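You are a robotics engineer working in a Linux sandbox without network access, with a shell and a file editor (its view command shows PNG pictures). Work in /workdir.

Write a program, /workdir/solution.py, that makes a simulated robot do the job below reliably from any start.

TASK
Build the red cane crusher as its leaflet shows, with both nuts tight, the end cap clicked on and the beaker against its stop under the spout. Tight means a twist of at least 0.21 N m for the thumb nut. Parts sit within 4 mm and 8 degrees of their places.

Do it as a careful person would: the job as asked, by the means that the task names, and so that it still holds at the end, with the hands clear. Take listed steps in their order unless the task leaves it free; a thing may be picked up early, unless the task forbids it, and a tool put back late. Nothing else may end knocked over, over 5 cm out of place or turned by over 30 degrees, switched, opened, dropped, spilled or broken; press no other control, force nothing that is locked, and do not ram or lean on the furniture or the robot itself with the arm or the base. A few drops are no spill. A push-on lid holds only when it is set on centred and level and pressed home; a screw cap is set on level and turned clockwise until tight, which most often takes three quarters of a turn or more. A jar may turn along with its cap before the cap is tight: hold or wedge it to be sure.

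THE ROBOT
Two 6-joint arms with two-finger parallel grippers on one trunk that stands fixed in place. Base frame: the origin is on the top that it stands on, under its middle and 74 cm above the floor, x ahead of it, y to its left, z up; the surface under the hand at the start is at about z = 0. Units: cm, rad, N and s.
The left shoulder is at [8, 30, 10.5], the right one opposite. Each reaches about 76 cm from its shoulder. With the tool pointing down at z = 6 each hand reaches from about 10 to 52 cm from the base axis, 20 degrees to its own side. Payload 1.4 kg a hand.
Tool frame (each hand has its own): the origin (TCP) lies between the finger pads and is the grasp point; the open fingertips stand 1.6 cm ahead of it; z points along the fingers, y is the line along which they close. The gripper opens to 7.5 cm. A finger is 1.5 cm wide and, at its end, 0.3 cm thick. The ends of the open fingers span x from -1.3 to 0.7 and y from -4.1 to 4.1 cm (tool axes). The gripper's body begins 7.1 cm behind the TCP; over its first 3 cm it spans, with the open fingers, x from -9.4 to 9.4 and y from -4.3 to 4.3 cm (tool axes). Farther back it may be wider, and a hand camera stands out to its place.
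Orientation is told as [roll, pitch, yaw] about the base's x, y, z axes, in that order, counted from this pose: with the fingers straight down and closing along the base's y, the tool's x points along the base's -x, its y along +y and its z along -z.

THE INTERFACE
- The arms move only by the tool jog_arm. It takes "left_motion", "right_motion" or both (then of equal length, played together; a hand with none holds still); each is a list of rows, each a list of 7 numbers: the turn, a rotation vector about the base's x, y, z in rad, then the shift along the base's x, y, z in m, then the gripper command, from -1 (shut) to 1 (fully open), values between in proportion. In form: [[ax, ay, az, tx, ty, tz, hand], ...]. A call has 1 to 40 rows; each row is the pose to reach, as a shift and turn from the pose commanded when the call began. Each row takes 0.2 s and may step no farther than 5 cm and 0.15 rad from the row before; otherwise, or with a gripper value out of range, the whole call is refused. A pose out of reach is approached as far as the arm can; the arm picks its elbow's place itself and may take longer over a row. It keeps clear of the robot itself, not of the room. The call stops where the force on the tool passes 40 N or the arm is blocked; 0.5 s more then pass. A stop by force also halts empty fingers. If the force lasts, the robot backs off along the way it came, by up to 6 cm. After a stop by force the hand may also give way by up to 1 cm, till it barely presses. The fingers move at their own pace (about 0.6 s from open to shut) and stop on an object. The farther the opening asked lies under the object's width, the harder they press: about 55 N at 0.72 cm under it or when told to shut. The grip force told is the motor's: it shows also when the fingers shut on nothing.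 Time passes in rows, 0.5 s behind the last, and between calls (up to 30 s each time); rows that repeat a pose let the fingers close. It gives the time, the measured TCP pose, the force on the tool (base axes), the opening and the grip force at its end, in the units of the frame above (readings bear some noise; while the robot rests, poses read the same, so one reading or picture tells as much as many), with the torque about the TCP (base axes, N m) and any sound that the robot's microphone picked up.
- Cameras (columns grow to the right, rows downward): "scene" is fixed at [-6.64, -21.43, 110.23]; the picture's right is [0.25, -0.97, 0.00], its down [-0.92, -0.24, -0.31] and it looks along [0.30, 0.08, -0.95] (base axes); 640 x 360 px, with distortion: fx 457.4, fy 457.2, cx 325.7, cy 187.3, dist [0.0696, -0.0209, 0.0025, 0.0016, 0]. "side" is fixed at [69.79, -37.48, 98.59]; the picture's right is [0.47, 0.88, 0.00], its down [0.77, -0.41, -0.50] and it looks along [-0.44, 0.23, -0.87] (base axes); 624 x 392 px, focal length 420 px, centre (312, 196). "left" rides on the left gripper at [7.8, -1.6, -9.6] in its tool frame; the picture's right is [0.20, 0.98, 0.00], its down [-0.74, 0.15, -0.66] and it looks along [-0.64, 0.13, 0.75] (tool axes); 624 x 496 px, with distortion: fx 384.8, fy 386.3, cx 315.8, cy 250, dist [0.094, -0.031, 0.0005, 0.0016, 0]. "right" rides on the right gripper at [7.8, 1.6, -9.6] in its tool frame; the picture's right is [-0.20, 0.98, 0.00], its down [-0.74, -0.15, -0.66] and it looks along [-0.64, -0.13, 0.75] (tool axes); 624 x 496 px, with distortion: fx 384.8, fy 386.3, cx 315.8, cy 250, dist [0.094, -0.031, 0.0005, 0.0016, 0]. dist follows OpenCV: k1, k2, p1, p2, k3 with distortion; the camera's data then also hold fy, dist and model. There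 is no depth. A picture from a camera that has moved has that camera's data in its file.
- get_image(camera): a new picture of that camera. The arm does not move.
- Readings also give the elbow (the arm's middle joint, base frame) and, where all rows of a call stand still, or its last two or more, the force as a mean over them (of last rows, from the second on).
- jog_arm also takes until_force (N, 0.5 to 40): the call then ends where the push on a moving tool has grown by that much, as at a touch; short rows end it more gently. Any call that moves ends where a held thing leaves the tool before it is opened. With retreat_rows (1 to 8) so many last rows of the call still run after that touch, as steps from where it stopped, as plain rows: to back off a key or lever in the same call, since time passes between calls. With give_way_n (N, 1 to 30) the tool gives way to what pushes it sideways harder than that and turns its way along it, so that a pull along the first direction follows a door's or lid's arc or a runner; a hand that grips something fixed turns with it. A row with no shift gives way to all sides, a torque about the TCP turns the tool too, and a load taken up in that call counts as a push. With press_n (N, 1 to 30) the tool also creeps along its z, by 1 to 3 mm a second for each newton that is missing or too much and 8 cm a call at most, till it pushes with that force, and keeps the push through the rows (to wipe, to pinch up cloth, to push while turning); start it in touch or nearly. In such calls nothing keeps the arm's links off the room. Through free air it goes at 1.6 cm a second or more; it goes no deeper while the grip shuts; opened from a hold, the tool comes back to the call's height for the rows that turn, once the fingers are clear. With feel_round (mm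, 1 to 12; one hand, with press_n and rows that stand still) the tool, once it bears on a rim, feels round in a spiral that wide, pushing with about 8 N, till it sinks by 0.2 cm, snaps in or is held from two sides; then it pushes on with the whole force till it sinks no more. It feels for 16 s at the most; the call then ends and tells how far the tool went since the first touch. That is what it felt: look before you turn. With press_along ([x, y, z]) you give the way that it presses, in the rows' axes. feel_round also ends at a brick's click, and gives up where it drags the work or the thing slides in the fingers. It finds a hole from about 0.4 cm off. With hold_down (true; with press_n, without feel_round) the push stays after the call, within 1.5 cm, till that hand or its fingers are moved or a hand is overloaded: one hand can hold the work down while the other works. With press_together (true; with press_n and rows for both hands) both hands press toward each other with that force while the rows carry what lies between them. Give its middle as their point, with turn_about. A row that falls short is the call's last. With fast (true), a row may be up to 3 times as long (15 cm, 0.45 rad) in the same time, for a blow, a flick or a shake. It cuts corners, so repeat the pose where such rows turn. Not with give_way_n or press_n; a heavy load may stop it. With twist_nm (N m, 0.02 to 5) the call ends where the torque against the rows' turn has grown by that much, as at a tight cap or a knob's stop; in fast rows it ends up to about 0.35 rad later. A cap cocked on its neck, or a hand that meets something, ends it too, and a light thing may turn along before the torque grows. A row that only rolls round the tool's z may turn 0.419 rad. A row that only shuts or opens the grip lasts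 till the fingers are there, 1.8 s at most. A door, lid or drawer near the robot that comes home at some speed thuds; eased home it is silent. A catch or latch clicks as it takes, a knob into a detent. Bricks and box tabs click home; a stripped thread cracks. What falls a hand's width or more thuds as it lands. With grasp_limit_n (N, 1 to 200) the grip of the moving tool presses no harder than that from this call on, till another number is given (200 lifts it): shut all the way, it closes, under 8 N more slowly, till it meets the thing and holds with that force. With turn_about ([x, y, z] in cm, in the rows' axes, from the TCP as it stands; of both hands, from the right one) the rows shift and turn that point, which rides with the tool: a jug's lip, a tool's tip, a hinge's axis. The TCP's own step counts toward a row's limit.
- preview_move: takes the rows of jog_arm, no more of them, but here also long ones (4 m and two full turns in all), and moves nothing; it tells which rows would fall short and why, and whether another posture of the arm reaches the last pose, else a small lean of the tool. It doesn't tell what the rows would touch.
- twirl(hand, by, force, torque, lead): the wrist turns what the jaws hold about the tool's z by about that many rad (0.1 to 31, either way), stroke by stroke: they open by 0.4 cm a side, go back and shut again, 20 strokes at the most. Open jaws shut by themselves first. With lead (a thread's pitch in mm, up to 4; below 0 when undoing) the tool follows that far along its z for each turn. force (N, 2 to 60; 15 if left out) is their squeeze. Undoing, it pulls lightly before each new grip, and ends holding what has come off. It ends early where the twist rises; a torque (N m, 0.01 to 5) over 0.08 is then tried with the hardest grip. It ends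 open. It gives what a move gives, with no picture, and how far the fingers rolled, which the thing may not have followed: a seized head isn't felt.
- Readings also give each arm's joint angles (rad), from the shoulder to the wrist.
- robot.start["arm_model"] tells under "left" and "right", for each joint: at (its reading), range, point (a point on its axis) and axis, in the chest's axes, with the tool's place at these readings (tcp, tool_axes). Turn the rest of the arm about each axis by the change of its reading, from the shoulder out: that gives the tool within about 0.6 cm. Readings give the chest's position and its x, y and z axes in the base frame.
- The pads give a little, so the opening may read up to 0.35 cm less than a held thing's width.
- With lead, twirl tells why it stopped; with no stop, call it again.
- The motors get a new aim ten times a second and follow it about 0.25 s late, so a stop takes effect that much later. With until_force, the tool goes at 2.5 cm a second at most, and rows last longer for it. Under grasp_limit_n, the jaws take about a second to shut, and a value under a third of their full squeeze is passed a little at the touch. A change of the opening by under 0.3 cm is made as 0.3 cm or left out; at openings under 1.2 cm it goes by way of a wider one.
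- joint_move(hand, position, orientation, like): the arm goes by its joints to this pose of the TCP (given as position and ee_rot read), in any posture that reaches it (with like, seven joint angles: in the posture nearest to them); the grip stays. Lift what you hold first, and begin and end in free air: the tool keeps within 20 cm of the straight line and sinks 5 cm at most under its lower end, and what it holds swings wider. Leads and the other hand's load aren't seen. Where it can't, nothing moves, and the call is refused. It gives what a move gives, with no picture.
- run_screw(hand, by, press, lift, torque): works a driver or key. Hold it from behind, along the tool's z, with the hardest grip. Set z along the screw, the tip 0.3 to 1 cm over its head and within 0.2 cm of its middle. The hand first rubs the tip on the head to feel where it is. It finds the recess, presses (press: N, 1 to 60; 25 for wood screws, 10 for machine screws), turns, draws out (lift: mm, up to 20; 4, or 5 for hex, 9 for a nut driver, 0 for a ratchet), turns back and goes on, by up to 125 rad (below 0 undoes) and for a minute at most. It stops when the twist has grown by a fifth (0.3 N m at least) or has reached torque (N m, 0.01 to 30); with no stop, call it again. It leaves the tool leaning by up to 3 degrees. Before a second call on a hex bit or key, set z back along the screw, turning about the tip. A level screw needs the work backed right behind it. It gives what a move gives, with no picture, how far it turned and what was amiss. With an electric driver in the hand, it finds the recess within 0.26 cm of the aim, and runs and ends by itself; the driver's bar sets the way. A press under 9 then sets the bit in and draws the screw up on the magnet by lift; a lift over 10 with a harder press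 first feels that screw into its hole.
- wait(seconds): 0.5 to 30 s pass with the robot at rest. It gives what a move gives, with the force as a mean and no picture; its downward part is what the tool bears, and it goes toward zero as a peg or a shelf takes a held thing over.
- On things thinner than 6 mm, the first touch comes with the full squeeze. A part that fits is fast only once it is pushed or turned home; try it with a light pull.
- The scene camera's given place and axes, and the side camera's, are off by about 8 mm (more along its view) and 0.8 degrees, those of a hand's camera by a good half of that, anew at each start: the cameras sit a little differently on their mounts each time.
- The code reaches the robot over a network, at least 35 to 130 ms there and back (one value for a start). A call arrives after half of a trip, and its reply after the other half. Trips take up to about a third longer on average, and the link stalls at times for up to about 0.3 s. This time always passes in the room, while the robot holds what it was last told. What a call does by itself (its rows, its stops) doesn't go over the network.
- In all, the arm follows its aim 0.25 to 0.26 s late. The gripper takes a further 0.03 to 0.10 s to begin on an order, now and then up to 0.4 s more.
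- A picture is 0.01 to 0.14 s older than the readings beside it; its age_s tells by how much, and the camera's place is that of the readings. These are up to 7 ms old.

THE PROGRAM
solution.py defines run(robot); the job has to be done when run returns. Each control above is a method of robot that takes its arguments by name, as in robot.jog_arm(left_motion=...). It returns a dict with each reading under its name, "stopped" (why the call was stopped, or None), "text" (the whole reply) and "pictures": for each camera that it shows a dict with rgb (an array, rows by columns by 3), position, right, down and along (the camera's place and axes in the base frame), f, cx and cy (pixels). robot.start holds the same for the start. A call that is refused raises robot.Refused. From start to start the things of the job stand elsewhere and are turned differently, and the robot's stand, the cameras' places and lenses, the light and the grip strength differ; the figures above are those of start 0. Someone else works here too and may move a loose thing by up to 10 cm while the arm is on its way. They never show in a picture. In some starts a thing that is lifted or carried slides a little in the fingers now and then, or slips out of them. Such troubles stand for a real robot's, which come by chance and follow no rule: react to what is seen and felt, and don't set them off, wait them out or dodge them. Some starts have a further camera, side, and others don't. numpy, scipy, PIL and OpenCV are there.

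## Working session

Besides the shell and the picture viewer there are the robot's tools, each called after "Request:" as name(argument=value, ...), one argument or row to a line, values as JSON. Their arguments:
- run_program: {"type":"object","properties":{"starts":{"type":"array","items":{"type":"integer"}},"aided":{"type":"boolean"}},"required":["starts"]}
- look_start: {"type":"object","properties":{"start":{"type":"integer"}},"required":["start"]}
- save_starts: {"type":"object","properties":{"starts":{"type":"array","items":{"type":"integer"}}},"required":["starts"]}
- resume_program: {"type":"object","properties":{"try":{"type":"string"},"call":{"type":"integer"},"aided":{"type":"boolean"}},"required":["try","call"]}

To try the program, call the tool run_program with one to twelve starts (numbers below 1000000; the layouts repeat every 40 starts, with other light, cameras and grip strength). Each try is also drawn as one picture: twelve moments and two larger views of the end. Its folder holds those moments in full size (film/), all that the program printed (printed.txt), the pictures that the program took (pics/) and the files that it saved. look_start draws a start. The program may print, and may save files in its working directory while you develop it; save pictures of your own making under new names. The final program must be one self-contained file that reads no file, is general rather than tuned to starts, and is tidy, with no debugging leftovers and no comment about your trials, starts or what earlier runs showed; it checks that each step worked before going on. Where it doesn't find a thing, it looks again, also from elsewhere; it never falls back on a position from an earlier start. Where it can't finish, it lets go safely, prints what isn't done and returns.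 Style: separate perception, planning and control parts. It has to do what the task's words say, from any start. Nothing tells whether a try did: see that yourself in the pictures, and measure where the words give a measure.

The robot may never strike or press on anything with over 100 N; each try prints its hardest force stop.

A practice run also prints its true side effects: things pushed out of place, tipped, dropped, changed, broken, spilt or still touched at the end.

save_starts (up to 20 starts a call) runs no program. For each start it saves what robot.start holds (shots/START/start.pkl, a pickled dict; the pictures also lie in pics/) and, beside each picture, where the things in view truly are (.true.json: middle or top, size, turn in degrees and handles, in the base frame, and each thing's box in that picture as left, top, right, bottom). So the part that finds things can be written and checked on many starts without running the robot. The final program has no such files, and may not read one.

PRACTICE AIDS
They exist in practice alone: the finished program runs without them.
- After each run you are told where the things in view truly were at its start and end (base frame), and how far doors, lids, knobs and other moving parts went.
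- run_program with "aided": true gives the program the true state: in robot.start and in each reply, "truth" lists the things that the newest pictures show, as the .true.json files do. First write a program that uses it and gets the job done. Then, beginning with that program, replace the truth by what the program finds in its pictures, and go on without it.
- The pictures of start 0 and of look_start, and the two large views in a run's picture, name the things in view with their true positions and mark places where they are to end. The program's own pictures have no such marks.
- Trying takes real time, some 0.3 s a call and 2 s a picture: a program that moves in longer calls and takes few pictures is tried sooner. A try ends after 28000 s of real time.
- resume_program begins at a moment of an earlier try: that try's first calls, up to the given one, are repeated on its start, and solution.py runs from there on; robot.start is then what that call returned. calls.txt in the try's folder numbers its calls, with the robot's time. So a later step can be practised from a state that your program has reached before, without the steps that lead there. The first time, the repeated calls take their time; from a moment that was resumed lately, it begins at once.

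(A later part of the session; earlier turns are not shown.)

```bash
cd /workdir && sed -n 240,320p src/h_plan.py; grep -A14 "^LEG 19" runs/028_start12/log.txt | cut -c1-200; sed -n 60,80p dev/fake.py
```

```text
def plan_leg(arms, scene, seat):
    """The first leg of the easiest way to fill a seat."""
    legs, trouble = [], Lost(f"no {seat.kind.name} is to be found")
    for part in sorted(scene.loose(seat.kind),
                       key=lambda each: norm(each.middle() - scene.base.middle()) - 99 * each.frame.at[2, 2]):
        if not any(leg.effort < 4.5 for leg in legs):
            handling = Handling(arms, scene, part)
            try:
                legs.append(handling.first_leg(seat))
            except Trouble as latest:
                trouble = latest
            if part.kind.shape.size < 3 and all(leg.effort > 20 for leg in legs):
                legs.append(handling.grabbing_leg())
            if part.kind in ROLLS and all(leg.effort > 20 for leg in legs):
                legs.append(handling.dragging_leg())
    if all(np.isinf(leg.effort) for leg in legs):
        raise trouble
    return min(legs, key=lambda leg: leg.effort)


def rests_for(scene, part):
    """Poses in which a part may be let go on the table, each with the pose in which it then lies."""
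    kind, tall = part.kind, standing(scene.solids([part]) + GUARDED)
    axis = X if kind.fold == 1 else Y
    for spot in free_spots(scene, tall, 8 if kind.fold == 1 else 5):
        for tilts, angle in itertools.product(kind.puts, np.arange(8) * np.pi / 4):
            if tilts[0] or not angle or kind.fold == 1:
                turns = [rot_about(Z, angle) @ rot_about(axis, tilt * DEG) for tilt in tilts]
                rest = [kind.resting(turn, spot, spot[2] + 0.05) for turn in turns]
                corners = spot + 1.08 * (carry(rest[0], kind.corners) - spot)
                inside = carry(rest[0], kind.balls[:, :3])
                if (min((solid.distance(inside) - kind.balls[:, 3]).min() for solid in tall) > 1.4
                        and (kind.fold != 1 or np.abs(scene.ground(corners) - spot[2]).max() < 0.3)):
                    yield rest


def topples_for(scene, part, rng):
    """Like the rests, but with the part turned anyhow; those from which it topples least come first."""
    kind, turns = part.kind, Rotation.random(400, rng).as_matrix()
    heights = turns[:, 2] @ kind.centre - (kind.corners @ turns[:, 2].T).min(0)
    spots = free_spots(scene, standing(scene.solids([part]) + GUARDED), 4)
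    for turn, spot in zip(turns[np.argsort(heights)], itertools.cycle(spots)):
        if kind is not PLATE or turn[2, 2] > 0.5:
            yield kind.resting(turn, spot, spot[2] + 0.05), kind.resting(rot_about(X, 30 * DEG), spot, spot[2])


def standing(solids):
    """The solids that stand out above the boards."""
    return [solid for solid in solids if solid.at[2, 3] + solid.half @ np.abs(solid.at[2, :3]) > 1.5]


def free_spots(scene, tall, count):
    """Level places on the table with room for a hand round them, well apart from each other."""
    y = scene.base.frame.at[1, 3]
    points = Chart((12, 46), (y - 50, y + 52), 2.0).points(0.0).reshape(-1, 3)
    room = np.min([solid.distance(points + z * Z) for solid in tall for z in (1.5, 7)], 0)
    near = np.array([norm(points[:, :2] - (6, 30 * side)) for side in (1, -1)])
    merit = np.minimum(room, 11) - 0.25 * np.abs(near - 36).min(0) - 0.1 * np.maximum(near.max(0) - 50, 0)
    spots = []
    for k in np.argsort(-merit):
        if len(spots) < count and room[k] > 3.5 and all(norm(points[k, :2] - spot[:2]) > 11 for spot in spots):
            levels = scene.levels(points[k], 3.2)
            if len(levels) == 1:
                spots.append(np.r_[points[k, :2], levels])
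    return spots


def follows(kind, before, after, point):
    """The motion of a part from one pose to another, a round one's turn about its axis left out."""
    if kind.fold == 1:
        return after @ inverse(before)
    start = carry(before, point)
    return shifted(turn_about(start, rot_onto(before[:3, 2], after[:3, 2])), carry(after, point) - start)


def meeting_pose(spaces, holds, rng):
    """A part's pose in free air in which both hands can take their holds on it, and draw back from them."""
    def rooms(poses):
        return np.min([space.arm.room(space.arm.joints_for(poses @ holds[hand])) for hand, space in spaces.items()], 0)

    poses = pose(rng.uniform((18, -28, 10), (42, 28, 38), (60000, 3)), Rotation.random(60000, rng).as_matrix())
        except Trouble as e: out.append(f'FAIL {k}:{e}');force(W,seat)
        except Exception: out.append(traceback.format_exc()[-600:]);force(W,seat)
        else:
            T=[l[8:] for l in LOGS[n:] if l.startswith('TROUBLE')]
            if T: out.append(f'{k}:{T}')
    open(f'/workdir/tmp/fake{s}.log','w').write('\n'.join(LOGS))
    print(s,'legs',sum(l.startswith('LEG') for l in LOGS),'sim %.0f cpu %.0f carry %.0f high %.0f'%(W.drive.rows*.2+W.drive.calls*.6,time.time()-t,*W.drive.carried),*out,flush=True);return W
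if __name__=='__main__' and sys.argv[0].endswith('fake.py'):
    for s in sys.argv[1:]: trial(int(s))
```

```bash
cd /workdir && tail -5 runs/028_start12/log.txt | cut -c1-200; cat runs/028_start12/printed.txt | tail -3; cat > tmp/q31.py <<'E'
exec(open('dev/fake.py').read().split("if __name__")[0])
import sys
def base_of(s):
    return pickle.load(open(f'/workdir/tmp/G{s}.pkl','rb'))['base']
for s in sorted(int(f[5:-4]) for f in glob.glob('tmp/G*.pkl')):
    W=fake(s)
    for seat in SEATS[:19]: force(W,seat)
    seat=SEATS[19];out=[]
    part=(W.scene.loose(BEAKER) or [Part(BEAKER,Frame(pose((30,0,0)),None))])[0]
    H=Handling(W.arms,W.scene,part)
    E=H.efforts(W.scene.base.frame.at@pose(seat.place),way_in(W.scene,seat))
    b=W.scene.base.frame.at
    print(s,b[:2,3].round(1),round(yaw_of(b)/DEG),[(k[0][0],round(e.min(),1),int(np.isfinite(e).sum())) for k,e in E.items()])
E
python3 tmp/q31.py 2>&1 | sed 's/np.float64//g'
```

```text
inspect [  8.94 -21.77   0.9 ] 49 3 gear 71.74 0.59
inspect [ 8.61 19.48  2.3 ] 49 3 gear 111.22 0.7
inspect [40.84 65.87  2.5 ] 51 5 gear -0.3 0.4
TROUBLE no gear is to be found
== checkpoint 1732 end t=4733 cpu=1155
14 no gear is to be found | 9 troubles, 598 pics, real 7570 cpu 1155 sim 4742
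0 [25.1 -6.2] 106 [('l', (0.6), 19), ('l', (2.6), 52), ('r', (0.9), 11), ('r', (3.0), 21)]
1 [24.1 -6.5] 25 [('l', (inf), 0), ('l', (inf), 0), ('r', (0.4), 37), ('r', (2.3), 93)]
2 [33.5 21.1] -93 [('l', (0.4), 45), ('l', (2.4), 124), ('r', (2.1), 12), ('r', (3.0), 43)]
3 [28.   4.1] -91 [('l', (0.4), 28), ('l', (2.4), 68), ('r', (0.7), 20), ('r', (2.5), 50)]
4 [34.2 -5.2] -93 [('l', (0.6), 42), ('l', (2.5), 105), ('r', (0.5), 47), ('r', (2.4), 118)]
5 [27.9 -7.6] -92 [('l', (0.8), 17), ('l', (2.5), 36), ('r', (0.4), 27), ('r', (2.4), 62)]
6 [27.3 22.1] 159 [('l', (0.4), 31), ('l', (2.4), 85), ('r', (inf), 0), ('r', (inf), 0)]
7 [ 26.8 -15.9] 174 [('l', (0.7), 27), ('l', (2.6), 87), ('r', (0.5), 14), ('r', (2.6), 40)]
8 [29.1 -6.6] -88 [('l', (0.6), 28), ('l', (2.5), 70), ('r', (0.4), 40), ('r', (2.4), 95)]
9 [29.9 22.4] 152 [('l', (0.3), 31), ('l', (2.4), 79), ('r', (inf), 0), ('r', (inf), 0)]
10 [21.8 10.5] 166 [('l', (0.4), 37), ('l', (2.3), 81), ('r', (inf), 0), ('r', (inf), 0)]
11 [21.8 -6.7] -94 [('l', (1.7), 3), ('l', (7.8), 5), ('r', (5.1), 2), ('r', (2.8), 5)]
12 [23.1 28.5] -93 [('l', (inf), 0), ('l', (inf), 0), ('r', (inf), 0), ('r', (inf), 0)]
13 [30.4 12.3] 127 [('l', (0.4), 20), ('l', (2.5), 61), ('r', (inf), 0), ('r', (inf), 0)]
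14 [32.1  3.7] 88 [('l', (0.8), 8), ('l', (2.8), 22), ('r', (0.9), 11), ('r', (2.9), 22)]
15 [26.9 -6.2] -26 [('l', (1.5), 6), ('l', (2.8), 21), ('r', (0.4), 42), ('r', (2.4), 123)]
16 [ 30.  -17.8] -80 [('l', (2.0), 13), ('l', (2.9), 42), ('r', (0.4), 41), ('r', (2.4), 106)]
17 [ 30.1 -15.4] 168 [('l', (0.6), 27), ('l', (2.6), 81), ('r', (0.6), 13), ('r', (2.6), 38)]
18 [ 25.6 -16.2] -26 [('l', (inf), 0), ('l', (inf), 0), ('r', (0.4), 26), ('r', (2.4), 69)]
19 [30.5 -6.3] -93 [('l', (0.5), 35), ('l', (2.5), 86), ('r', (0.4), 44), ('r', (2.4), 108)]
20 [27.4 -2.6] 88 [('l', (0.6), 17), ('l', (2.7), 40), ('r', (0.6), 18), ('r', (2.7), 47)]
21 [29.5 -7.8] -91 [('l', (0.6), 28), ('l', (2.5), 70), ('r', (0.4), 44), ('r', (2.4), 104)]
22 [26.4 28.5] 82 [('l', (0.8), 12), ('l', (2.7), 27), ('r', (inf), 0), ('r', (8.9), 3)]
23 [26.5  8.4] 176 [('l', (0.4), 40), ('l', (2.4), 98), ('r', (inf), 0), ('r', (13.0), 1)]
24 [21.1 -8.7] -158 [('l', (0.7), 25), ('l', (2.7), 80), ('r', (1.1), 4), ('r', (2.9), 10)]
25 [22.8  0.5] 12 [('l', (1.4), 3), ('l', (3.8), 5), ('r', (0.4), 39), ('r', (2.4), 105)]
26 [ 30.1 -17.2] -90 [('l', (1.3), 20), ('l', (2.7), 57), ('r', (0.3), 41), ('r', (2.3), 100)]
27 [ 26.8 -17.7] -168 [('l', (0.7), 34), ('l', (2.8), 105), ('r', (0.4), 26), ('r', (2.5), 65)]
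30 [26.3  4. ] -92 [('l', (0.6), 18), ('l', (2.5), 41), ('r', (0.7), 9), ('r', (2.8), 27)]
34 [25.4 -6.8] 90 [('l', (0.7), 16), ('l', (2.7), 40), ('r', (0.5), 18), ('r', (2.5), 50)]
37 [29.1 22. ] -94 [('l', (0.3), 32), ('l', (2.4), 78), ('r', (2.1), 9), ('r', (4.1), 32)]
```

```bash
cd /workdir && cat > tmp/q32.py <<'E'
exec(open('dev/fake.py').read().split("if __name__")[0])
W=fake(12)
for seat in SEATS[:19]: force(W,seat)
seat=SEATS[19];part=W.scene.loose(BEAKER)[0];print(part.middle())
at=W.scene.base.frame.at@pose(seat.place);sh=way_in(W.scene,seat)
def report(tag):
    H=Handling(W.arms,W.scene,part)
    for (hand,grip),space in H.spaces.items():
        holds,possible=holds_for(BEAKER,grip);tools=at@holds
        ends=carry(tools,[[9,0,-10.7],[-9.4,0,-7]])[...,2]
        possible=possible&(ends.min(-1)>1)&(tools[...,2,2]<.2)&(np.abs(tools[...,2,1])<.5)
        T=tools[possible];q=np.array([space.arm.joints_for(shifted(T,s)) for s in sh]);room=space.arm.room(q).min(0)
        ok=room>0.0
        if not ok.any(): print(tag,hand,'none');continue
        g=np.min([space.clearance(p[ok],1.5,SLOPE) for p in q],0)
        free=Space(space.arm,space.riding,[]);g2=np.min([free.clearance(p[ok],1.5,SLOPE) for p in q],0)
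        g3=np.min([free.clearance(p[ok],3,0) for p in q],0)
        for k in np.argsort(-g)[:4]: print(tag,hand,grip.depth,'gap %.2f body %.2f %.2f room %.3f'%(g[k],g2[k],g3[k],room[ok][k]),'z',T[ok][k][:3,2],'x',T[ok][k][:3,0],'q',q[-1][ok][k])
report('new')
GUARDED[:]=TRUNK[:]
report('old')
E
python3 tmp/q32.py 2>&1 | sed 's/np.float64//g'
```

```text
[21.02 45.77  3.58]
new left 0.4 gap -1.70 body -1.46 -1.36 room 0.244 z [-0.08  0.37 -0.92] x [-0.19  0.9   0.38] q [ 0.75 -0.21  2.46  1.23  1.78 -0.57]
new left 0.4 gap -1.80 body -1.80 -1.65 room 0.202 z [ 0.04  0.71 -0.71] x [0.04 0.71 0.71] q [ 1.05  0.13  2.44  1.27  1.95 -0.44]
new left 0.4 gap -1.92 body -1.92 -1.81 room 0.221 z [ 0.03  0.61 -0.79] x [0.04 0.79 0.61] q [ 1.01 -0.02  2.47  1.26  1.91 -0.51]
new left 0.4 gap -2.02 body -2.02 -1.78 room 0.245 z [-0.12 -0.36 -0.92] x [-0.28 -0.88  0.38] q [-0.57 -0.26  2.49  1.23  1.33  0.65]
new left 1.25 gap -1.42 body -1.09 -1.03 room 0.176 z [-0.08  0.37 -0.92] x [-0.19  0.9   0.38] q [ 0.77 -0.21  2.4   1.3   1.77 -0.56]
new left 1.25 gap -1.44 body -1.31 -1.18 room 0.162 z [-0.15 -0.48 -0.87] x [-0.27 -0.82  0.5 ] q [-0.66 -0.12  2.41  1.31  1.29  0.54]
new left 1.25 gap -1.44 body -1.29 -1.21 room 0.161 z [-0.04  0.5  -0.87] x [-0.07  0.86  0.5 ] q [ 0.9  -0.12  2.4   1.32  1.84 -0.53]
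new left 1.25 gap -1.44 body -1.27 -0.97 room 0.155 z [-0.11  0.49 -0.87] x [-0.18  0.85  0.5 ] q [ 0.83 -0.08  2.37  1.32  1.81 -0.48]
new right 0.4 gap -1.72 body -1.72 -1.50 room 0.696 z [-0.18  0.85 -0.5 ] x [ 0.1  -0.49 -0.87] q [ 1.3   0.7   1.5  -0.05  1.15 -0.24]
new right 0.4 gap -1.95 body -1.95 -1.74 room 0.681 z [-0.17  0.78 -0.61] x [ 0.13 -0.6  -0.79] q [ 1.32  0.75  1.31  0.22  1.2  -0.28]
new right 0.4 gap -1.95 body -1.93 -1.71 room 0.303 z [-0.32  0.63 -0.71] x [ 0.32 -0.63 -0.71] q [ 1.3   0.95  0.86  0.7   1.06 -0.57]
new right 0.4 gap -2.33 body -2.33 -2.14 room 0.540 z [-0.15  0.69 -0.71] x [ 0.15 -0.69 -0.71] q [ 1.34  0.84  1.07  0.5   1.25 -0.31]
new right 1.25 gap -1.23 body -1.20 -1.07 room 0.679 z [-0.07  0.92 -0.38] x [ 0.03 -0.38 -0.92] q [ 1.32  0.61  1.72 -0.34  1.26 -0.11]
new right 1.25 gap -1.41 body -1.12 -0.97 room 0.702 z [-0.18  0.85 -0.5 ] x [ 0.1  -0.49 -0.87] q [ 1.3   0.66  1.51 -0.02  1.15 -0.24]
new right 1.25 gap -1.47 body -0.93 -0.90 room 0.717 z [-0.19  0.9  -0.38] x [ 0.08 -0.37 -0.92] q [ 1.28  0.63  1.66 -0.29  1.11 -0.19]
new right 1.25 gap -1.60 body -1.60 -1.45 room 0.686 z [-0.17  0.78 -0.61] x [ 0.13 -0.6  -0.79] q [ 1.31  0.72  1.31  0.26  1.2  -0.28]
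old left 0.4 gap -1.51 body -1.51 -0.22 room 0.208 z [-0.04 -0.79 -0.61] x [-0.03 -0.61  0.79] q [-0.94  0.23  2.48  1.27  1.13  0.39]
old left 0.4 gap -1.54 body -1.54 -0.25 room 0.221 z [ 0.03  0.61 -0.79] x [0.04 0.79 0.61] q [ 1.01 -0.02  2.47  1.26  1.91 -0.51]
old left 0.4 gap -1.70 body -1.28 -0.03 room 0.244 z [-0.08  0.37 -0.92] x [-0.19  0.9   0.38] q [ 0.75 -0.21  2.46  1.23  1.78 -0.57]
old left 0.4 gap -1.80 body -1.80 -0.24 room 0.202 z [ 0.04  0.71 -0.71] x [0.04 0.71 0.71] q [ 1.05  0.13  2.44  1.27  1.95 -0.44]
old left 1.25 gap -1.33 body -1.33 -0.10 room 0.152 z [ 0.03  0.61 -0.79] x [0.04 0.79 0.61] q [ 1.04 -0.03  2.42  1.32  1.9  -0.5 ]
old left 1.25 gap -1.38 body -1.01 0.23 room 0.125 z [-0.04 -0.86 -0.5 ] x [-0.02 -0.5   0.87] q [-0.98  0.37  2.41  1.35  1.12  0.3 ]
old left 1.25 gap -1.40 body -1.40 -0.16 room 0.141 z [-0.04 -0.79 -0.61] x [-0.03 -0.61  0.79] q [-0.96  0.22  2.43  1.34  1.15  0.38]
old left 1.25 gap -1.42 body -1.02 0.21 room 0.176 z [-0.08  0.37 -0.92] x [-0.19  0.9   0.38] q [ 0.77 -0.21  2.4   1.3   1.77 -0.56]
old right 0.4 gap -0.48 body -0.39 -0.26 room 0.568 z [ 0.24  0.75 -0.61] x [-0.19 -0.58 -0.79] q [1.43 0.71 1.38 0.14 1.7  0.12]
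old right 0.4 gap -0.53 body -0.30 -0.16 room 0.562 z [ 0.27  0.82 -0.5 ] x [-0.15 -0.48 -0.87] q [ 1.44  0.66  1.57 -0.12  1.72  0.11]
old right 0.4 gap -0.60 body -0.38 -0.24 room 0.575 z [ 0.22  0.67 -0.71] x [-0.22 -0.67 -0.71] q [1.43 0.8  1.15 0.42 1.68 0.13]
old right 0.4 gap -0.60 body -0.27 -0.14 room 0.297 z [ 0.19  0.58 -0.79] x [-0.24 -0.75 -0.61] q [1.42 0.95 0.81 0.74 1.66 0.14]
old right 1.25 gap -0.20 body -0.15 0.21 room 0.553 z [ 0.28  0.88 -0.38] x [-0.12 -0.36 -0.92] q [ 1.45  0.59  1.74 -0.36  1.74  0.09]
old right 1.25 gap -0.32 body -0.08 -0.01 room 0.551 z [ 0.3   0.64 -0.71] x [-0.3  -0.64 -0.71] q [1.45 0.79 1.09 0.5  1.79 0.24]
old right 1.25 gap -0.33 body -0.32 -0.22 room 0.537 z [ 0.34  0.72 -0.61] x [-0.26 -0.55 -0.79] q [1.46 0.69 1.35 0.22 1.83 0.22]
old right 1.25 gap -0.35 body 0.14 0.23 room 0.567 z [ 0.24  0.75 -0.61] x [-0.19 -0.58 -0.79] q [1.43 0.67 1.38 0.18 1.7  0.12]
```

```bash
cd /workdir && python3 - <<'E'
exec(open('/workdir/dev/sub.py').read())
sub('l_build','''        """The first leg towards a seat. If there is none, one of the parts for it is to be looked at afresh."""''','''        """The first leg towards a seat. If there is none, one of the parts for it is to be looked at afresh, and the
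        arms may come nearer to the robot's body, from which the robot itself keeps them."""''')
sub('l_build','''                self.forget(part)
            raise

    def confirm''','''                self.forget(part)
                for arm in self.arms.values():
                    arm.shy[BODY] = max(arm.shy[BODY] - 0.6, -1.2)
            raise

    def confirm''')
E
cat > tmp/e11.py <<'E'
def run(robot):
    robot=Spy(robot);W=Builder(robot);W.survey();save_state(W,robot,'s19');W.done=19
    for h in HANDS: W.park(h)
    try: W.persist(SEATS[19],8);print('ok')
    except Trouble as e: print(e)
    W.leave()
E
./mk.sh tmp/e11.py; timeout 280 python3 dev/fake.py 12 | cut -c1-400
```

```text
12 legs 20 sim 746 cpu 66 carry 1202 high 773 FAIL 19:no hand can take the beaker there
```

```bash
cd /workdir && tail -8 tmp/fake12.log | cut -c1-200; sed -i "s/^report('new')/for h in HANDS: W.arms[h].shy[BODY]=-1.2\nreport('new')/; /^GUARDED/d; /^report('old')/d" tmp/q32.py; python3 tmp/q32.py 2>&1 | sed 's/np.float64//g' | cut -c1-130
```

```text
 left [0. 0. 0. 0. 0. 0.] [0. 0. 0.]
 right [0. 0. 0. 0. 0. 0.] [0. 0. 0.]
 left [0. 0. 0. 0. 0. 0.] [0. 0. 0.]
 left [0. 0. 0. 0. 0. 0.] [0. 0. 0.]
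TROUBLE no hand can take the beaker there
TROUBLE no hand can take the beaker there
TROUBLE no hand can take the beaker there
TROUBLE no hand can take the beaker there
[21.02 45.77  3.58]
new left 0.4 gap -1.10 body -0.89 -0.79 room 0.208 z [-0.04 -0.79 -0.61] x [-0.03 -0.61  0.79] q [-0.94  0.23  2.48  1.27  1.13  0
new left 0.4 gap -1.12 body -1.06 -0.93 room 0.223 z [-0.04 -0.71 -0.71] x [-0.04 -0.71  0.71] q [-0.9   0.08  2.5   1.25  1.16  0
new left 0.4 gap -1.12 body -0.60 -0.45 room 0.202 z [ 0.04  0.71 -0.71] x [0.04 0.71 0.71] q [ 1.05  0.13  2.44  1.27  1.95 -0.44
new left 0.4 gap -1.15 body -0.72 -0.61 room 0.221 z [ 0.03  0.61 -0.79] x [0.04 0.79 0.61] q [ 1.01 -0.02  2.47  1.26  1.91 -0.51
new left 1.25 gap -0.76 body -0.76 -0.66 room 0.150 z [ 0.13  0.7  -0.71] x [0.13 0.7  0.71] q [ 1.17  0.07  2.44  1.33  1.96 -0.4
new left 1.25 gap -0.84 body -0.80 -0.67 room 0.188 z [-0.02  0.26 -0.97] x [-0.08  0.96  0.26] q [ 0.76 -0.38  2.44  1.29  1.73 -
new left 1.25 gap -0.92 body -0.92 -0.51 room 0.136 z [ 0.14  0.78 -0.61] x [0.11 0.6  0.79] q [ 1.2   0.22  2.42  1.34  1.99 -0.3
new left 1.25 gap -0.96 body -0.96 -0.82 room 0.176 z [ 0.02  0.38 -0.92] x [0.05 0.92 0.38] q [ 0.91 -0.3   2.45  1.3   1.81 -0.6
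new right 0.4 gap -1.15 body -1.15 -0.97 room 0.631 z [ 0.04  0.86 -0.5 ] x [-0.03 -0.5  -0.87] q [ 1.37  0.66  1.58 -0.13  1.43 -
new right 0.4 gap -1.23 body -0.75 -0.54 room 0.681 z [-0.17  0.78 -0.61] x [ 0.13 -0.6  -0.79] q [ 1.32  0.75  1.31  0.22  1.2  -
new right 0.4 gap -1.27 body -1.13 -0.94 room 0.540 z [-0.15  0.69 -0.71] x [ 0.15 -0.69 -0.71] q [ 1.34  0.84  1.07  0.5   1.25 -
new right 0.4 gap -1.44 body -1.44 -1.25 room 0.626 z [ 0.04  0.79 -0.61] x [-0.03 -0.61 -0.79] q [ 1.37  0.71  1.39  0.13  1.45 -
new right 1.25 gap -0.83 body -0.77 -0.62 room 0.658 z [-0.06  0.79 -0.61] x [ 0.05 -0.61 -0.79] q [ 1.34  0.69  1.36  0.2   1.32 
new right 1.25 gap -0.84 body -0.84 -0.69 room 0.633 z [ 0.04  0.86 -0.5 ] x [-0.03 -0.5  -0.87] q [ 1.37  0.61  1.59 -0.1   1.43 
new right 1.25 gap -0.87 body -0.54 -0.39 room 0.638 z [ 0.05  0.92 -0.38] x [-0.02 -0.38 -0.92] q [ 1.36  0.59  1.74 -0.37  1.42 
new right 1.25 gap -0.87 body -0.87 -0.72 room 0.586 z [-0.06  0.7  -0.71] x [ 0.06 -0.7  -0.71] q [ 1.35  0.79  1.11  0.49  1.35 
```

```bash
cd /workdir && grep -l preview tmp/*.py dev/*.py; cat tmp/e10.py | cut -c1-260
```

```text
tmp/e9.py
def run(robot):
    robot=Spy(robot);W=resume(robot,'029_start55/ck_288');p=W.held['right']
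    for k in range(6):
        try: W.withdraw('right');print('ok',W.drive.tool('right')[:3,3],W.arms['right'].shy);W.put_aside('right');print('put',p.middle());break
        except Trouble as e: print(e,W.drive.tool('right')[:3,3],W.arms['right'].shy)
```

```bash
cd /workdir && cat tmp/e9.py | cut -c1-300
```

```text
def run(robot):
    import re
    D=Driver(robot);A=D.drawn;rng=np.random.default_rng(int(abs(robot.start['left_position'][0])*1000));out=[]
    home={h:D.read(h) for h in HANDS}
    def rows(h,q):
        r=step_between(A[h].tool(home[h]),A[h].tool(q));return np.c_[r[:,:3],r[:,3:]/100,np.ones(len(r))].tolist()
    def sample(h,n):
        q=rng.uniform(JOINT_LOW+.03,JOINT_HIGH-.03,(n,6));t=A[h].tool(q)
        return q[(t[:,2,3]>1)&(t[:,2,3]<45)&(t[:,0,3]>-3)&(t[:,2,2]<.5)&(norm(A[h].joints_for(t)-q)<1e-3)]
    def ask(Q):
        try: r=robot.preview_move(**{h+'_motion':rows(h,q) for h,q in Q.items()})
        except robot.Refused as e: return 'refused '+str(e)
        return r['text']
    t0=time.time()
    for k in range(1000):
        if time.time()-t0>420: break
        h=HANDS[k%2];o=OTHER[h];pair=k%4>1
        if pair:
            so=Space(A[o],hand_balls(o,7.5),[],A[h].balls(PARK,hand_balls(h,7.5)));c=sample(o,300);t=A[o].tool(c)[:,:3,3];c=c[(np.abs(t[:,1])<22)&(t[:,0]>12)&(t[:,0]<48)&(t[:,2]<35)];c=c[so.clearance(c,5)>4]
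            if not len(c): continue
            qo=c[0];other=A[o].balls(qo,hand_balls(o,7.5))
        else: qo=home[o];other=A[o].balls(qo,hand_balls(o,7.5))
        s=Space(A[h],hand_balls(h,7.5),[],other,floor=-9);alone=Space(A[h],hand_balls(h,7.5),[],floor=-9)
        c=sample(h,600);g=s.clearance(c,5);ga=alone.clearance(c,5);c=c[(g<-1.5)&(g>-6)&((ga>4) if pair else (ga<-1.5))]
        if not len(c): continue
        goal=c[0];near=goal+rng.normal(0,.22,(200,6));near=near[(s.clearance(near,6)>5)&(A[h].room(near)>.05)]
        if not len(near): continue
        near=near[travel_between(near,goal).argmin()]
        try: way=np.array(s.path(home[h] if not pair else PARK,near,rng))
        except Trouble: continue
        def along(way,n):
            d=np.r_[0,np.cumsum(travel_between(way[1:],way[:-1])+1e-6)];u=np.linspace(0,d[-1],n+1)[1:];return np.stack([np.interp(u,d,way[:,j]) for j in range(6)],1)
        if pair: Q={h:np.r_[along(np.array([home[h],PARK]),4),[PARK]*5,along(way,11),np.linspace(near,goal,21)[1:]],o:np.r_[[home[o]]*4,np.linspace(home[o],qo,6)[1:],[qo]*31]}
        else: Q={h:np.r_[along(way,15),np.linspace(near,goal,26)[1:]]}
        text=ask(Q);out.append((h,Q,home,text))
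        if len(out)<5: print(pair,text[:420].replace('\n','|'))
    pickle.dump(out,open('guard.pkl','wb'));print(len(out))
```

```bash
cd /workdir && cat > tmp/q33.py <<'E'
exec(open('dev/fake.py').read().split("if __name__")[0])
W=fake(12)
for seat in SEATS[:19]: force(W,seat)
seat=SEATS[19];part=W.scene.loose(BEAKER)[0]
at=W.scene.base.frame.at@pose(seat.place);sh=way_in(W.scene,seat)[[0,2]]
H=Handling(W.arms,W.scene,part);out=[];G=GUARDED[:]
for (hand,grip),space in H.spaces.items():
    holds,possible=holds_for(BEAKER,grip);tools=at@holds
    ends=carry(tools,[[9,0,-10.7],[-9.4,0,-7]])[...,2]
    possible=possible&(ends.min(-1)>1)&(tools[...,2,2]<.2)&(np.abs(tools[...,2,1])<.5)
    T=tools[possible];q=np.array([space.arm.joints_for(shifted(T,s)) for s in sh]);q=q[:,space.arm.room(q).min(0)>.018]
    def crusher(p):
        pts,r=space.arm.balls(p,space.riding);far=np.r_[norm(space.riding[:,:3]),np.full(len(r)-len(space.riding),30.)]
        return np.min([(s.distance(pts)-r-SLOPE*np.maximum(far-2.5,0)).min(-1) for s in H.solids],0)
    g=np.min([crusher(p) for p in q],0);q=q[:,g>-.2];g=g[g>-.2]
    b=np.min([Space(space.arm,space.riding,[]).clearance(p,3) for p in q],0)
    print(hand,grip.depth,len(g),np.sort(b)[::-1][:8])
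    for k in np.argsort(-b)[:14]:
        arm=space.arm;tool=arm.tool(q[1,k]);back=[arm.joints_for(shifted(tool,d*(-tool[:3,2]*.7+Z*.7))) for d in (12,8,4,2)]
        out.append((hand,grip.depth,g[k],b[k],tool[:3,2],arm.read_joints(np.array(back+[q[1,k],q[0,k]])),grip.width))
pickle.dump(out,open('tmp/cand12.pkl','wb'))
E
python3 tmp/q33.py; cat > tmp/e12.py <<'E'
def run(robot):
    D=Driver(robot);A=D.drawn;home={h:D.read(h) for h in HANDS};out=[]
    def rows(h,q,w):
        r=step_between(A[h].tool(home[h]),A[h].tool(np.array(q)));return np.c_[r[:,:3],r[:,3:]/100,np.full(len(r),2*w/7.5-1)].tolist()
    for h,depth,g,b,z,q,w in pickle.load(open('/workdir/tmp/cand12.pkl','rb')):
        o=OTHER[h];q=q[~np.isnan(q).any(1)];up=home[h]-[0,.5,0,0,0,0]
        Q={h:np.r_[[home[h]]*4,np.linspace(home[h],up,3)[1:],np.linspace(up,q[0],9)[1:],q[1:]]};Q[o]=np.r_[np.linspace(home[o],PARK,5)[1:],[PARK]*(len(Q[h])-4)]
        try: t=robot.preview_move(**{k+'_motion':rows(k,v,w if k==h else 7.5) for k,v in Q.items()})['text']
        except robot.Refused as e: t='refused '+str(e)
        out.append((h,depth,g,b,z,len(Q[h]),t))
    pickle.dump(out,open('prev.pkl','wb'))
E
./mk.sh tmp/e12.py
```

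```text
left 0.4 38 [-2.77 -2.94 -3.14 -3.41 -3.54 -3.61 -3.78 -3.85]
left 1.25 84 [-1.71 -1.86 -2.06 -2.29 -2.35 -2.47 -2.52 -2.65]
right 0.4 7 [-4.13 -4.14 -4.46 -4.47 -4.47 -4.73 -4.73]
right 1.25 23 [-2.58 -3.18 -3.22 -3.74 -3.79 -3.79 -3.86 -3.86]
```

Request:
run_program(
  starts=[12],
  aided=true,
)

```text
start 12: the program ran to its end; ended at 5 s after 49 calls; force stops 0; side effects: none; picture: runs/034_start12/film.png
truly, at the start (base frame, cm): crusher base middle [22.5, 28.5, 9.3], turned -93.0 degrees; juice beaker middle [20.4, 45.7, 3.6], turned 35.0 degrees; brass bush middle [12.4, 64.2, 2.1], turned -65.0 degrees; brass bush middle [14.1, 47.1, 2.1], turned 6.0 degrees; brass bush middle [14.3, 54.4, 2.1], turned 130.0 degrees; brass bush middle [32.8, 69.9, 2.1], turned 25.0 degrees; brass bush middle [21.7, 76.5, 0.9], turned 70.0 degrees; brass bush middle [18.3, 62.1, 2.1], turned -123.0 degrees; long roll middle [42.4, 41.5, 2.1], turned 13.0 degrees; short roll middle [23.8, 61.5, 6.9], turned -11.0 degrees; short roll middle [28.4, 47.4, 6.9], turned -27.0 degrees; spacer sleeve middle [27.5, -11.0, 5.4], turned -96.0 degrees; spacer sleeve middle [26.9, -16.7, 5.4], turned -96.0 degrees; top plate middle [35.5, -6.6, 2.6], turned -96.0 degrees; gear middle [37.9, 8.0, 1.9], turned -94.0 degrees; gear middle [21.7, -4.1, 2.2], turned -96.0 degrees
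truly, at the end (base frame, cm): crusher base middle [22.5, 28.5, 9.3], turned -93.0 degrees; juice beaker middle [20.4, 45.7, 3.6], turned 35.0 degrees; brass bush middle [12.4, 64.2, 2.1], turned -65.0 degrees; brass bush middle [14.1, 47.1, 2.1], turned 6.0 degrees; brass bush middle [14.3, 54.4, 2.1], turned 130.0 degrees; brass bush middle [32.8, 69.9, 2.1], turned 25.0 degrees; brass bush middle [21.7, 76.5, 0.9], turned 70.0 degrees; brass bush middle [18.3, 62.1, 2.1], turned -123.0 degrees; long roll middle [42.4, 41.5, 2.1], turned 13.0 degrees; short roll middle [23.8, 61.5, 6.9], turned -11.0 degrees; short roll middle [28.4, 47.4, 6.9], turned -27.0 degrees; spacer sleeve middle [27.5, -11.0, 5.4], turned -96.0 degrees; spacer sleeve middle [26.9, -16.7, 5.4], turned -96.0 degrees; top plate middle [35.5, -6.6, 2.6], turned -96.0 degrees; gear middle [37.9, 8.0, 1.9], turned -94.0 degrees; gear middle [21.7, -4.1, 2.2], turned -96.0 degrees
```

```bash
cd /workdir && python3 - <<'E'
import pickle,numpy as np,re
np.set_printoptions(precision=2,suppress=True)
O=pickle.load(open('runs/034_start12/prev.pkl','rb'))
print(O[0][-1][:900])
for h,d,g,b,z,n,t in O: print(h[0],d,'%.2f %.2f'%(g,b),z,n,re.findall(r'rows? [\d, to-]+',t)[:2],re.findall(r'meet the \w+.{0,8}',t)[:1],t[:40].replace('\n','|') if 'meet' not in t else '')
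E
```

```text
left hand would fall short: row 8, 9, 10, 11, 12, 13, 14, 15, 16, 17, 18, 19 (row 8: joint 4 at its end (1 is at the shoulder); short by 2.4 cm and 0.14 rad; no clear posture reaches the last pose from here; it does with the tool turned by [0.07, 0.175, 0.192] rad about the base axes)
l 0.4 0.34 -2.77 [ 0.22  0.67 -0.71] 19 ['row 8, 9, 10, 11, 12, 13, 14, 15, 16, 17, 18, 19 ', 'row 8'] [] left hand would fall short: row 8, 9, 10
l 0.4 0.23 -2.94 [ 0.19  0.58 -0.79] 19 ['row 8, 9, 10, 11, 12, 13, 14, 15, 16, 17, 18, 19 ', 'row 8'] [] left hand would fall short: row 8, 9, 10
l 0.4 -0.02 -3.14 [ 0.15  0.48 -0.87] 19 ['row 8, 9, 10, 11, 12, 13, 14, 15, 16, 17, 18, 19 ', 'row 8'] [] left hand would fall short: row 8, 9, 10
l 0.4 0.34 -3.41 [ 0.15 -0.69 -0.71] 19 ['row 8, 9, 10, 11, 12, 13, 14, 15, 16, 17, 18, 19 ', 'row 8'] [] left hand would fall short: row 8, 9, 10
l 0.4 0.23 -3.54 [ 0.13 -0.6  -0.79] 19 ['row 8, 9, 10, 11, 12, 13, 14, 15, 16, 17, 18, 19 ', 'row 8'] [] left hand would fall short: row 8, 9, 10
l 0.4 -0.02 -3.61 [ 0.1  -0.49 -0.87] 19 ['row 8, 9, 10, 11, 12, 13, 14, 15, 16, 17, 18, 19 ', 'row 8'] [] left hand would fall short: row 8, 9, 10
l 0.4 -0.20 -3.78 [ 0.07  0.11 -0.99] 19 ['row 8, 9, 10, 11, 12, 13, 14, 15, 16, 17, 18, 19 ', 'row 8'] [] left hand would fall short: row 8, 9, 10
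l 0.4 0.11 -3.85 [ 0.14  0.22 -0.97] 19 ['row 8, 9, 10, 11, 12, 13, 14, 15, 16, 17, 18, 19 ', 'row 8'] [] left hand would fall short: row 8, 9, 10
l 0.4 0.38 -4.04 [ 0.21  0.32 -0.92] 19 ['row 8, 9, 10, 11, 12, 13, 14, 15, 16, 17, 18, 19 ', 'row 8'] [] left hand would fall short: row 8, 9, 10
l 0.4 0.82 -4.13 [ 0.33  0.51 -0.79] 19 ['row 8, 9, 10, 11, 12, 13, 14, 15, 16, 17, 18, 19 ', 'row 8'] [] left hand would fall short: row 8, 9, 10
l 0.4 0.59 -4.14 [ 0.27  0.42 -0.87] 19 ['row 8, 9, 10, 11, 12, 13, 14, 15, 16, 17, 18, 19 ', 'row 8'] [] left hand would fall short: row 8, 9, 10
l 0.4 0.95 -4.14 [ 0.38  0.59 -0.71] 19 ['row 8, 9, 10, 11, 12, 13, 14, 15, 16, 17, 18, 19 ', 'row 8'] [] left hand would fall short: row 8, 9, 10
l 0.4 0.82 -4.37 [ 0.28 -0.54 -0.79] 19 ['row 8, 9, 10, 11, 12, 13, 14, 15, 16, 17, 18, 19 ', 'row 8'] [] left hand would fall short: row 8, 9, 10
l 0.4 0.05 -4.46 [ 0.52  0.47 -0.71] 19 ['row 8, 9, 10, 11, 12, 13, 14, 15, 16, 17, 18, 19 ', 'row 8'] [] left hand would fall short: row 8, 9, 10
l 1.25 -0.16 -1.71 [ 0.14  0.78 -0.61] 19 ['row 8, 9, 10, 11, 12, 13, 14, 15, 16, 17, 18, 19 ', 'row 8'] [] left hand would fall short: row 8, 9, 10
l 1.25 -0.10 -1.86 [ 0.13  0.7  -0.71] 19 ['row 8, 9, 10, 11, 12, 13, 14, 15, 16, 17, 18, 19 ', 'row 8'] [] left hand would fall short: row 8, 9, 10
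l 1.25 -0.16 -2.06 [ 0.11  0.6  -0.79] 19 ['row 8, 9, 10, 11, 12, 13, 14, 15, 16, 17, 18, 19 ', 'row 8'] [] left hand would fall short: row 8, 9, 10
l 1.25 -0.16 -2.29 [ 0.06 -0.79 -0.61] 19 ['row 8, 9, 10, 11, 12, 13, 14, 15, 16, 17, 18, 19 ', 'row 8'] [] left hand would fall short: row 8, 9, 10
l 1.25 0.46 -2.35 [ 0.24  0.75 -0.61] 19 ['row 8, 9, 10, 11, 12, 13, 14, 15, 16, 17, 18, 19 ', 'row 8'] [] left hand would fall short: row 8, 9, 10
l 1.25 -0.10 -2.47 [ 0.06 -0.7  -0.71] 19 ['row 8, 9, 10, 11, 12, 13, 14, 15, 16, 17, 18, 19 ', 'row 8'] [] left hand would fall short: row 8, 9, 10
l 1.25 0.25 -2.52 [ 0.22  0.67 -0.71] 19 ['row 8, 9, 10, 11, 12, 13, 14, 15, 16, 17, 18, 19 ', 'row 8'] [] left hand would fall short: row 8, 9, 10
l 1.25 -0.16 -2.65 [ 0.05 -0.61 -0.79] 19 ['row 8, 9, 10, 11, 12, 13, 14, 15, 16, 17, 18, 19 ', 'row 8'] [] left hand would fall short: row 8, 9, 10
l 1.25 0.02 -2.69 [ 0.19  0.58 -0.79] 19 ['row 8, 9, 10, 11, 12, 13, 14, 15, 16, 17, 18, 19 ', 'row 8'] [] left hand would fall short: row 8, 9, 10
l 1.25 0.46 -3.04 [ 0.17 -0.78 -0.61] 19 ['row 8, 9, 10, 11, 12, 13, 14, 15, 16, 17, 18, 19 ', 'row 8'] [] left hand would fall short: row 8, 9, 10
l 1.25 0.66 -3.10 [ 0.34  0.72 -0.61] 19 ['row 8, 9, 10, 11, 12, 13, 14, 15, 16, 17, 18, 19 ', 'row 8'] [] left hand would fall short: row 8, 9, 10
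l 1.25 0.25 -3.15 [ 0.15 -0.69 -0.71] 19 ['row 8, 9, 10, 11, 12, 13, 14, 15, 16, 17, 18, 19 ', 'row 8'] [] left hand would fall short: row 8, 9, 10
l 1.25 0.49 -3.21 [ 0.3   0.64 -0.71] 19 ['row 8, 9, 10, 11, 12, 13, 14, 15, 16, 17, 18, 19 ', 'row 8'] [] left hand would fall short: row 8, 9, 10
l 1.25 0.02 -3.23 [ 0.13 -0.6  -0.79] 19 ['row 8, 9, 10, 11, 12, 13, 14, 15, 16, 17, 18, 19 ', 'row 8'] [] left hand would fall short: row 8, 9, 10
r 0.4 -0.18 -4.13 [ 0.43  0.67 -0.61] 19 ['row 14, 15, 16, 17, 18, 19 ', 'row 14'] ['meet the other arm; sh'] 
r 0.4 0.08 -4.14 [ 0.47  0.73 -0.5 ] 19 ['row 14, 15, 16, 17, 18, 19 ', 'row 14'] ['meet the other arm; sh'] 
r 0.4 0.05 -4.46 [ 0.52  0.47 -0.71] 18 ['row 14, 15, 16, 17, 18 ', 'row 14'] ['meet the other arm; sh'] 
r 0.4 1.02 -4.47 [ 0.71  0.36 -0.61] 17 ['row 14, 15, 16, 17 ', 'row 14'] ['meet the other arm; sh'] 
r 0.4 0.48 -4.47 [ 0.59  0.53 -0.61] 19 ['row 13, 14, 15, 16, 17, 18, 19 ', 'row 13'] ['meet the other arm; sh'] 
r 0.4 1.19 -4.73 [ 0.77  0.39 -0.5 ] 18 ['row 13, 14, 15, 16, 17, 18 ', 'row 13'] ['meet the other arm; sh'] 
r 0.4 0.71 -4.73 [ 0.64  0.58 -0.5 ] 19 ['row 13, 14, 15, 16, 17, 18, 19 ', 'row 13'] ['meet the other arm; sh'] 
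r 1.25 -0.20 -2.58 [ 0.28  0.88 -0.38] 19 ['row 17, 18, 19 ', 'row 17'] ['meet the other arm; sh'] 
r 1.25 -0.00 -3.18 [ 0.4   0.83 -0.38] 19 ['row 16, 17, 18, 19 ', 'row 16'] ['meet the other arm; sh'] 
r 1.25 -0.08 -3.22 [ 0.37  0.78 -0.5 ] 19 ['row 14, 15, 16, 17, 18, 19 ', 'row 14'] ['meet the other arm; sh'] 
r 1.25 -0.20 -3.74 [ 0.38  0.59 -0.71] 19 ['row 14, 15, 16, 17, 18, 19 ', 'row 14'] ['meet the other arm; sh'] 
r 1.25 0.21 -3.79 [ 0.5   0.78 -0.38] 19 ['row 14, 15, 16, 17, 18, 19 ', 'row 14'] ['meet the other arm; sh'] 
r 1.25 -0.06 -3.79 [ 0.43  0.67 -0.61] 19 ['row 14, 15, 16, 17, 18, 19 ', 'row 14'] ['meet the other arm; sh'] 
r 1.25 0.02 -3.86 [ 0.46  0.54 -0.71] 18 ['row 14, 15, 16, 17, 18 ', 'row 14'] ['meet the other arm; sh'] 
r 1.25 0.23 -3.86 [ 0.52  0.47 -0.71] 17 ['row 14, 15, 16, 17 ', 'row 14'] ['meet the other arm; sh'] 
r 1.25 0.04 -3.92 [ 0.47  0.73 -0.5 ] 19 ['row 14, 15, 16, 17, 18, 19 ', 'row 14'] ['meet the other arm; sh'] 
r 1.25 0.29 -4.26 [ 0.56  0.66 -0.5 ] 19 ['row 14, 15, 16, 17, 18, 19 ', 'row 14'] ['meet the other arm; sh'] 
r 1.25 0.53 -4.26 [ 0.64  0.58 -0.5 ] 19 ['row 13, 14, 15, 16, 17, 18, 19 ', 'row 13'] ['meet the other arm; sh'] 
r 1.25 0.13 -4.26 [ 0.51  0.6  -0.61] 19 ['row 14, 15, 16, 17, 18, 19 ', 'row 14'] ['meet the other arm; sh'] 
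r 1.25 0.39 -4.39 [ 0.59  0.53 -0.61] 19 ['row 13, 14, 15, 16, 17, 18, 19 ', 'row 13'] ['meet the other arm; sh'] 
r 1.25 0.62 -4.39 [ 0.65  0.45 -0.61] 18 ['row 14, 15, 16, 17, 18 ', 'row 14'] ['meet the other arm; sh'] 
```

```bash
cd /workdir && python3 - <<'E'
exec(open('/workdir/dev/sub.py').read())
sub('tmp/q33.py','for k in np.argsort(-b)[:14]:',"for k in np.argsort(-b)[:30*(hand=='left')]:")
sub('tmp/e12.py','q=q[~np.isnan(q).any(1)];up=home[h]-[0,.5,0,0,0,0]','q=q[-2:][::-1];far=q[0]+[0,.25,-.6,-.2,0,0];q=np.r_[np.linspace(far,q[0],9),q[1:]];up=home[h]-[0,.1,0,.2,0,0]')
E
python3 tmp/q33.py; ./mk.sh tmp/e12.py
```

```text
left 0.4 38 [-2.77 -2.94 -3.14 -3.41 -3.54 -3.61 -3.78 -3.85]
left 1.25 84 [-1.71 -1.86 -2.06 -2.29 -2.35 -2.47 -2.52 -2.65]
right 0.4 7 [-4.13 -4.14 -4.46 -4.47 -4.47 -4.73 -4.73]
right 1.25 23 [-2.58 -3.18 -3.22 -3.74 -3.79 -3.79 -3.86 -3.86]
```

Request:
run_program(
  starts=[12],
  aided=true,
)

```text
start 12: the program ran to its end; ended at 6 s after 60 calls; force stops 0; side effects: none; picture: runs/035_start12/film.png
truly, at the start (base frame, cm): crusher base middle [22.5, 28.5, 9.3], turned -93.0 degrees; juice beaker middle [20.4, 45.7, 3.6], turned 35.0 degrees; brass bush middle [12.4, 64.2, 2.1], turned -65.0 degrees; brass bush middle [14.1, 47.1, 2.1], turned 6.0 degrees; brass bush middle [14.3, 54.4, 2.1], turned 130.0 degrees; brass bush middle [32.8, 69.9, 2.1], turned 25.0 degrees; brass bush middle [21.7, 76.5, 0.9], turned 70.0 degrees; brass bush middle [18.3, 62.1, 2.1], turned -123.0 degrees; long roll middle [42.4, 41.5, 2.1], turned 13.0 degrees; short roll middle [23.8, 61.5, 6.9], turned -11.0 degrees; short roll middle [28.4, 47.4, 6.9], turned -27.0 degrees; spacer sleeve middle [27.5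, -11.0, 5.4], turned -96.0 degrees; spacer sleeve middle [26.9, -16.7, 5.4], turned -96.0 degrees; top plate middle [35.5, -6.6, 2.6], turned -96.0 degrees; gear middle [37.9, 8.0, 1.9], turned -94.0 degrees; gear middle [21.7, -4.1, 2.2], turned -96.0 degrees
truly, at the end (base frame, cm): crusher base middle [22.5, 28.5, 9.3], turned -93.0 degrees; juice beaker middle [20.4, 45.7, 3.6], turned 35.0 degrees; brass bush middle [12.4, 64.2, 2.1], turned -65.0 degrees; brass bush middle [14.1, 47.1, 2.1], turned 6.0 degrees; brass bush middle [14.3, 54.4, 2.1], turned 130.0 degrees; brass bush middle [32.8, 69.9, 2.1], turned 25.0 degrees; brass bush middle [21.7, 76.5, 0.9], turned 70.0 degrees; brass bush middle [18.3, 62.1, 2.1], turned -123.0 degrees; long roll middle [42.4, 41.5, 2.1], turned 13.0 degrees; short roll middle [23.8, 61.5, 6.9], turned -11.0 degrees; short roll middle [28.4, 47.4, 6.9], turned -27.0 degrees; spacer sleeve middle [27.5, -11.0, 5.4], turned -96.0 degrees; spacer sleeve middle [26.9, -16.7, 5.4], turned -96.0 degrees; top plate middle [35.5, -6.6, 2.6], turned -96.0 degrees; gear middle [37.9, 8.0, 1.9], turned -94.0 degrees; gear middle [21.7, -4.1, 2.2], turned -96.0 degrees
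```

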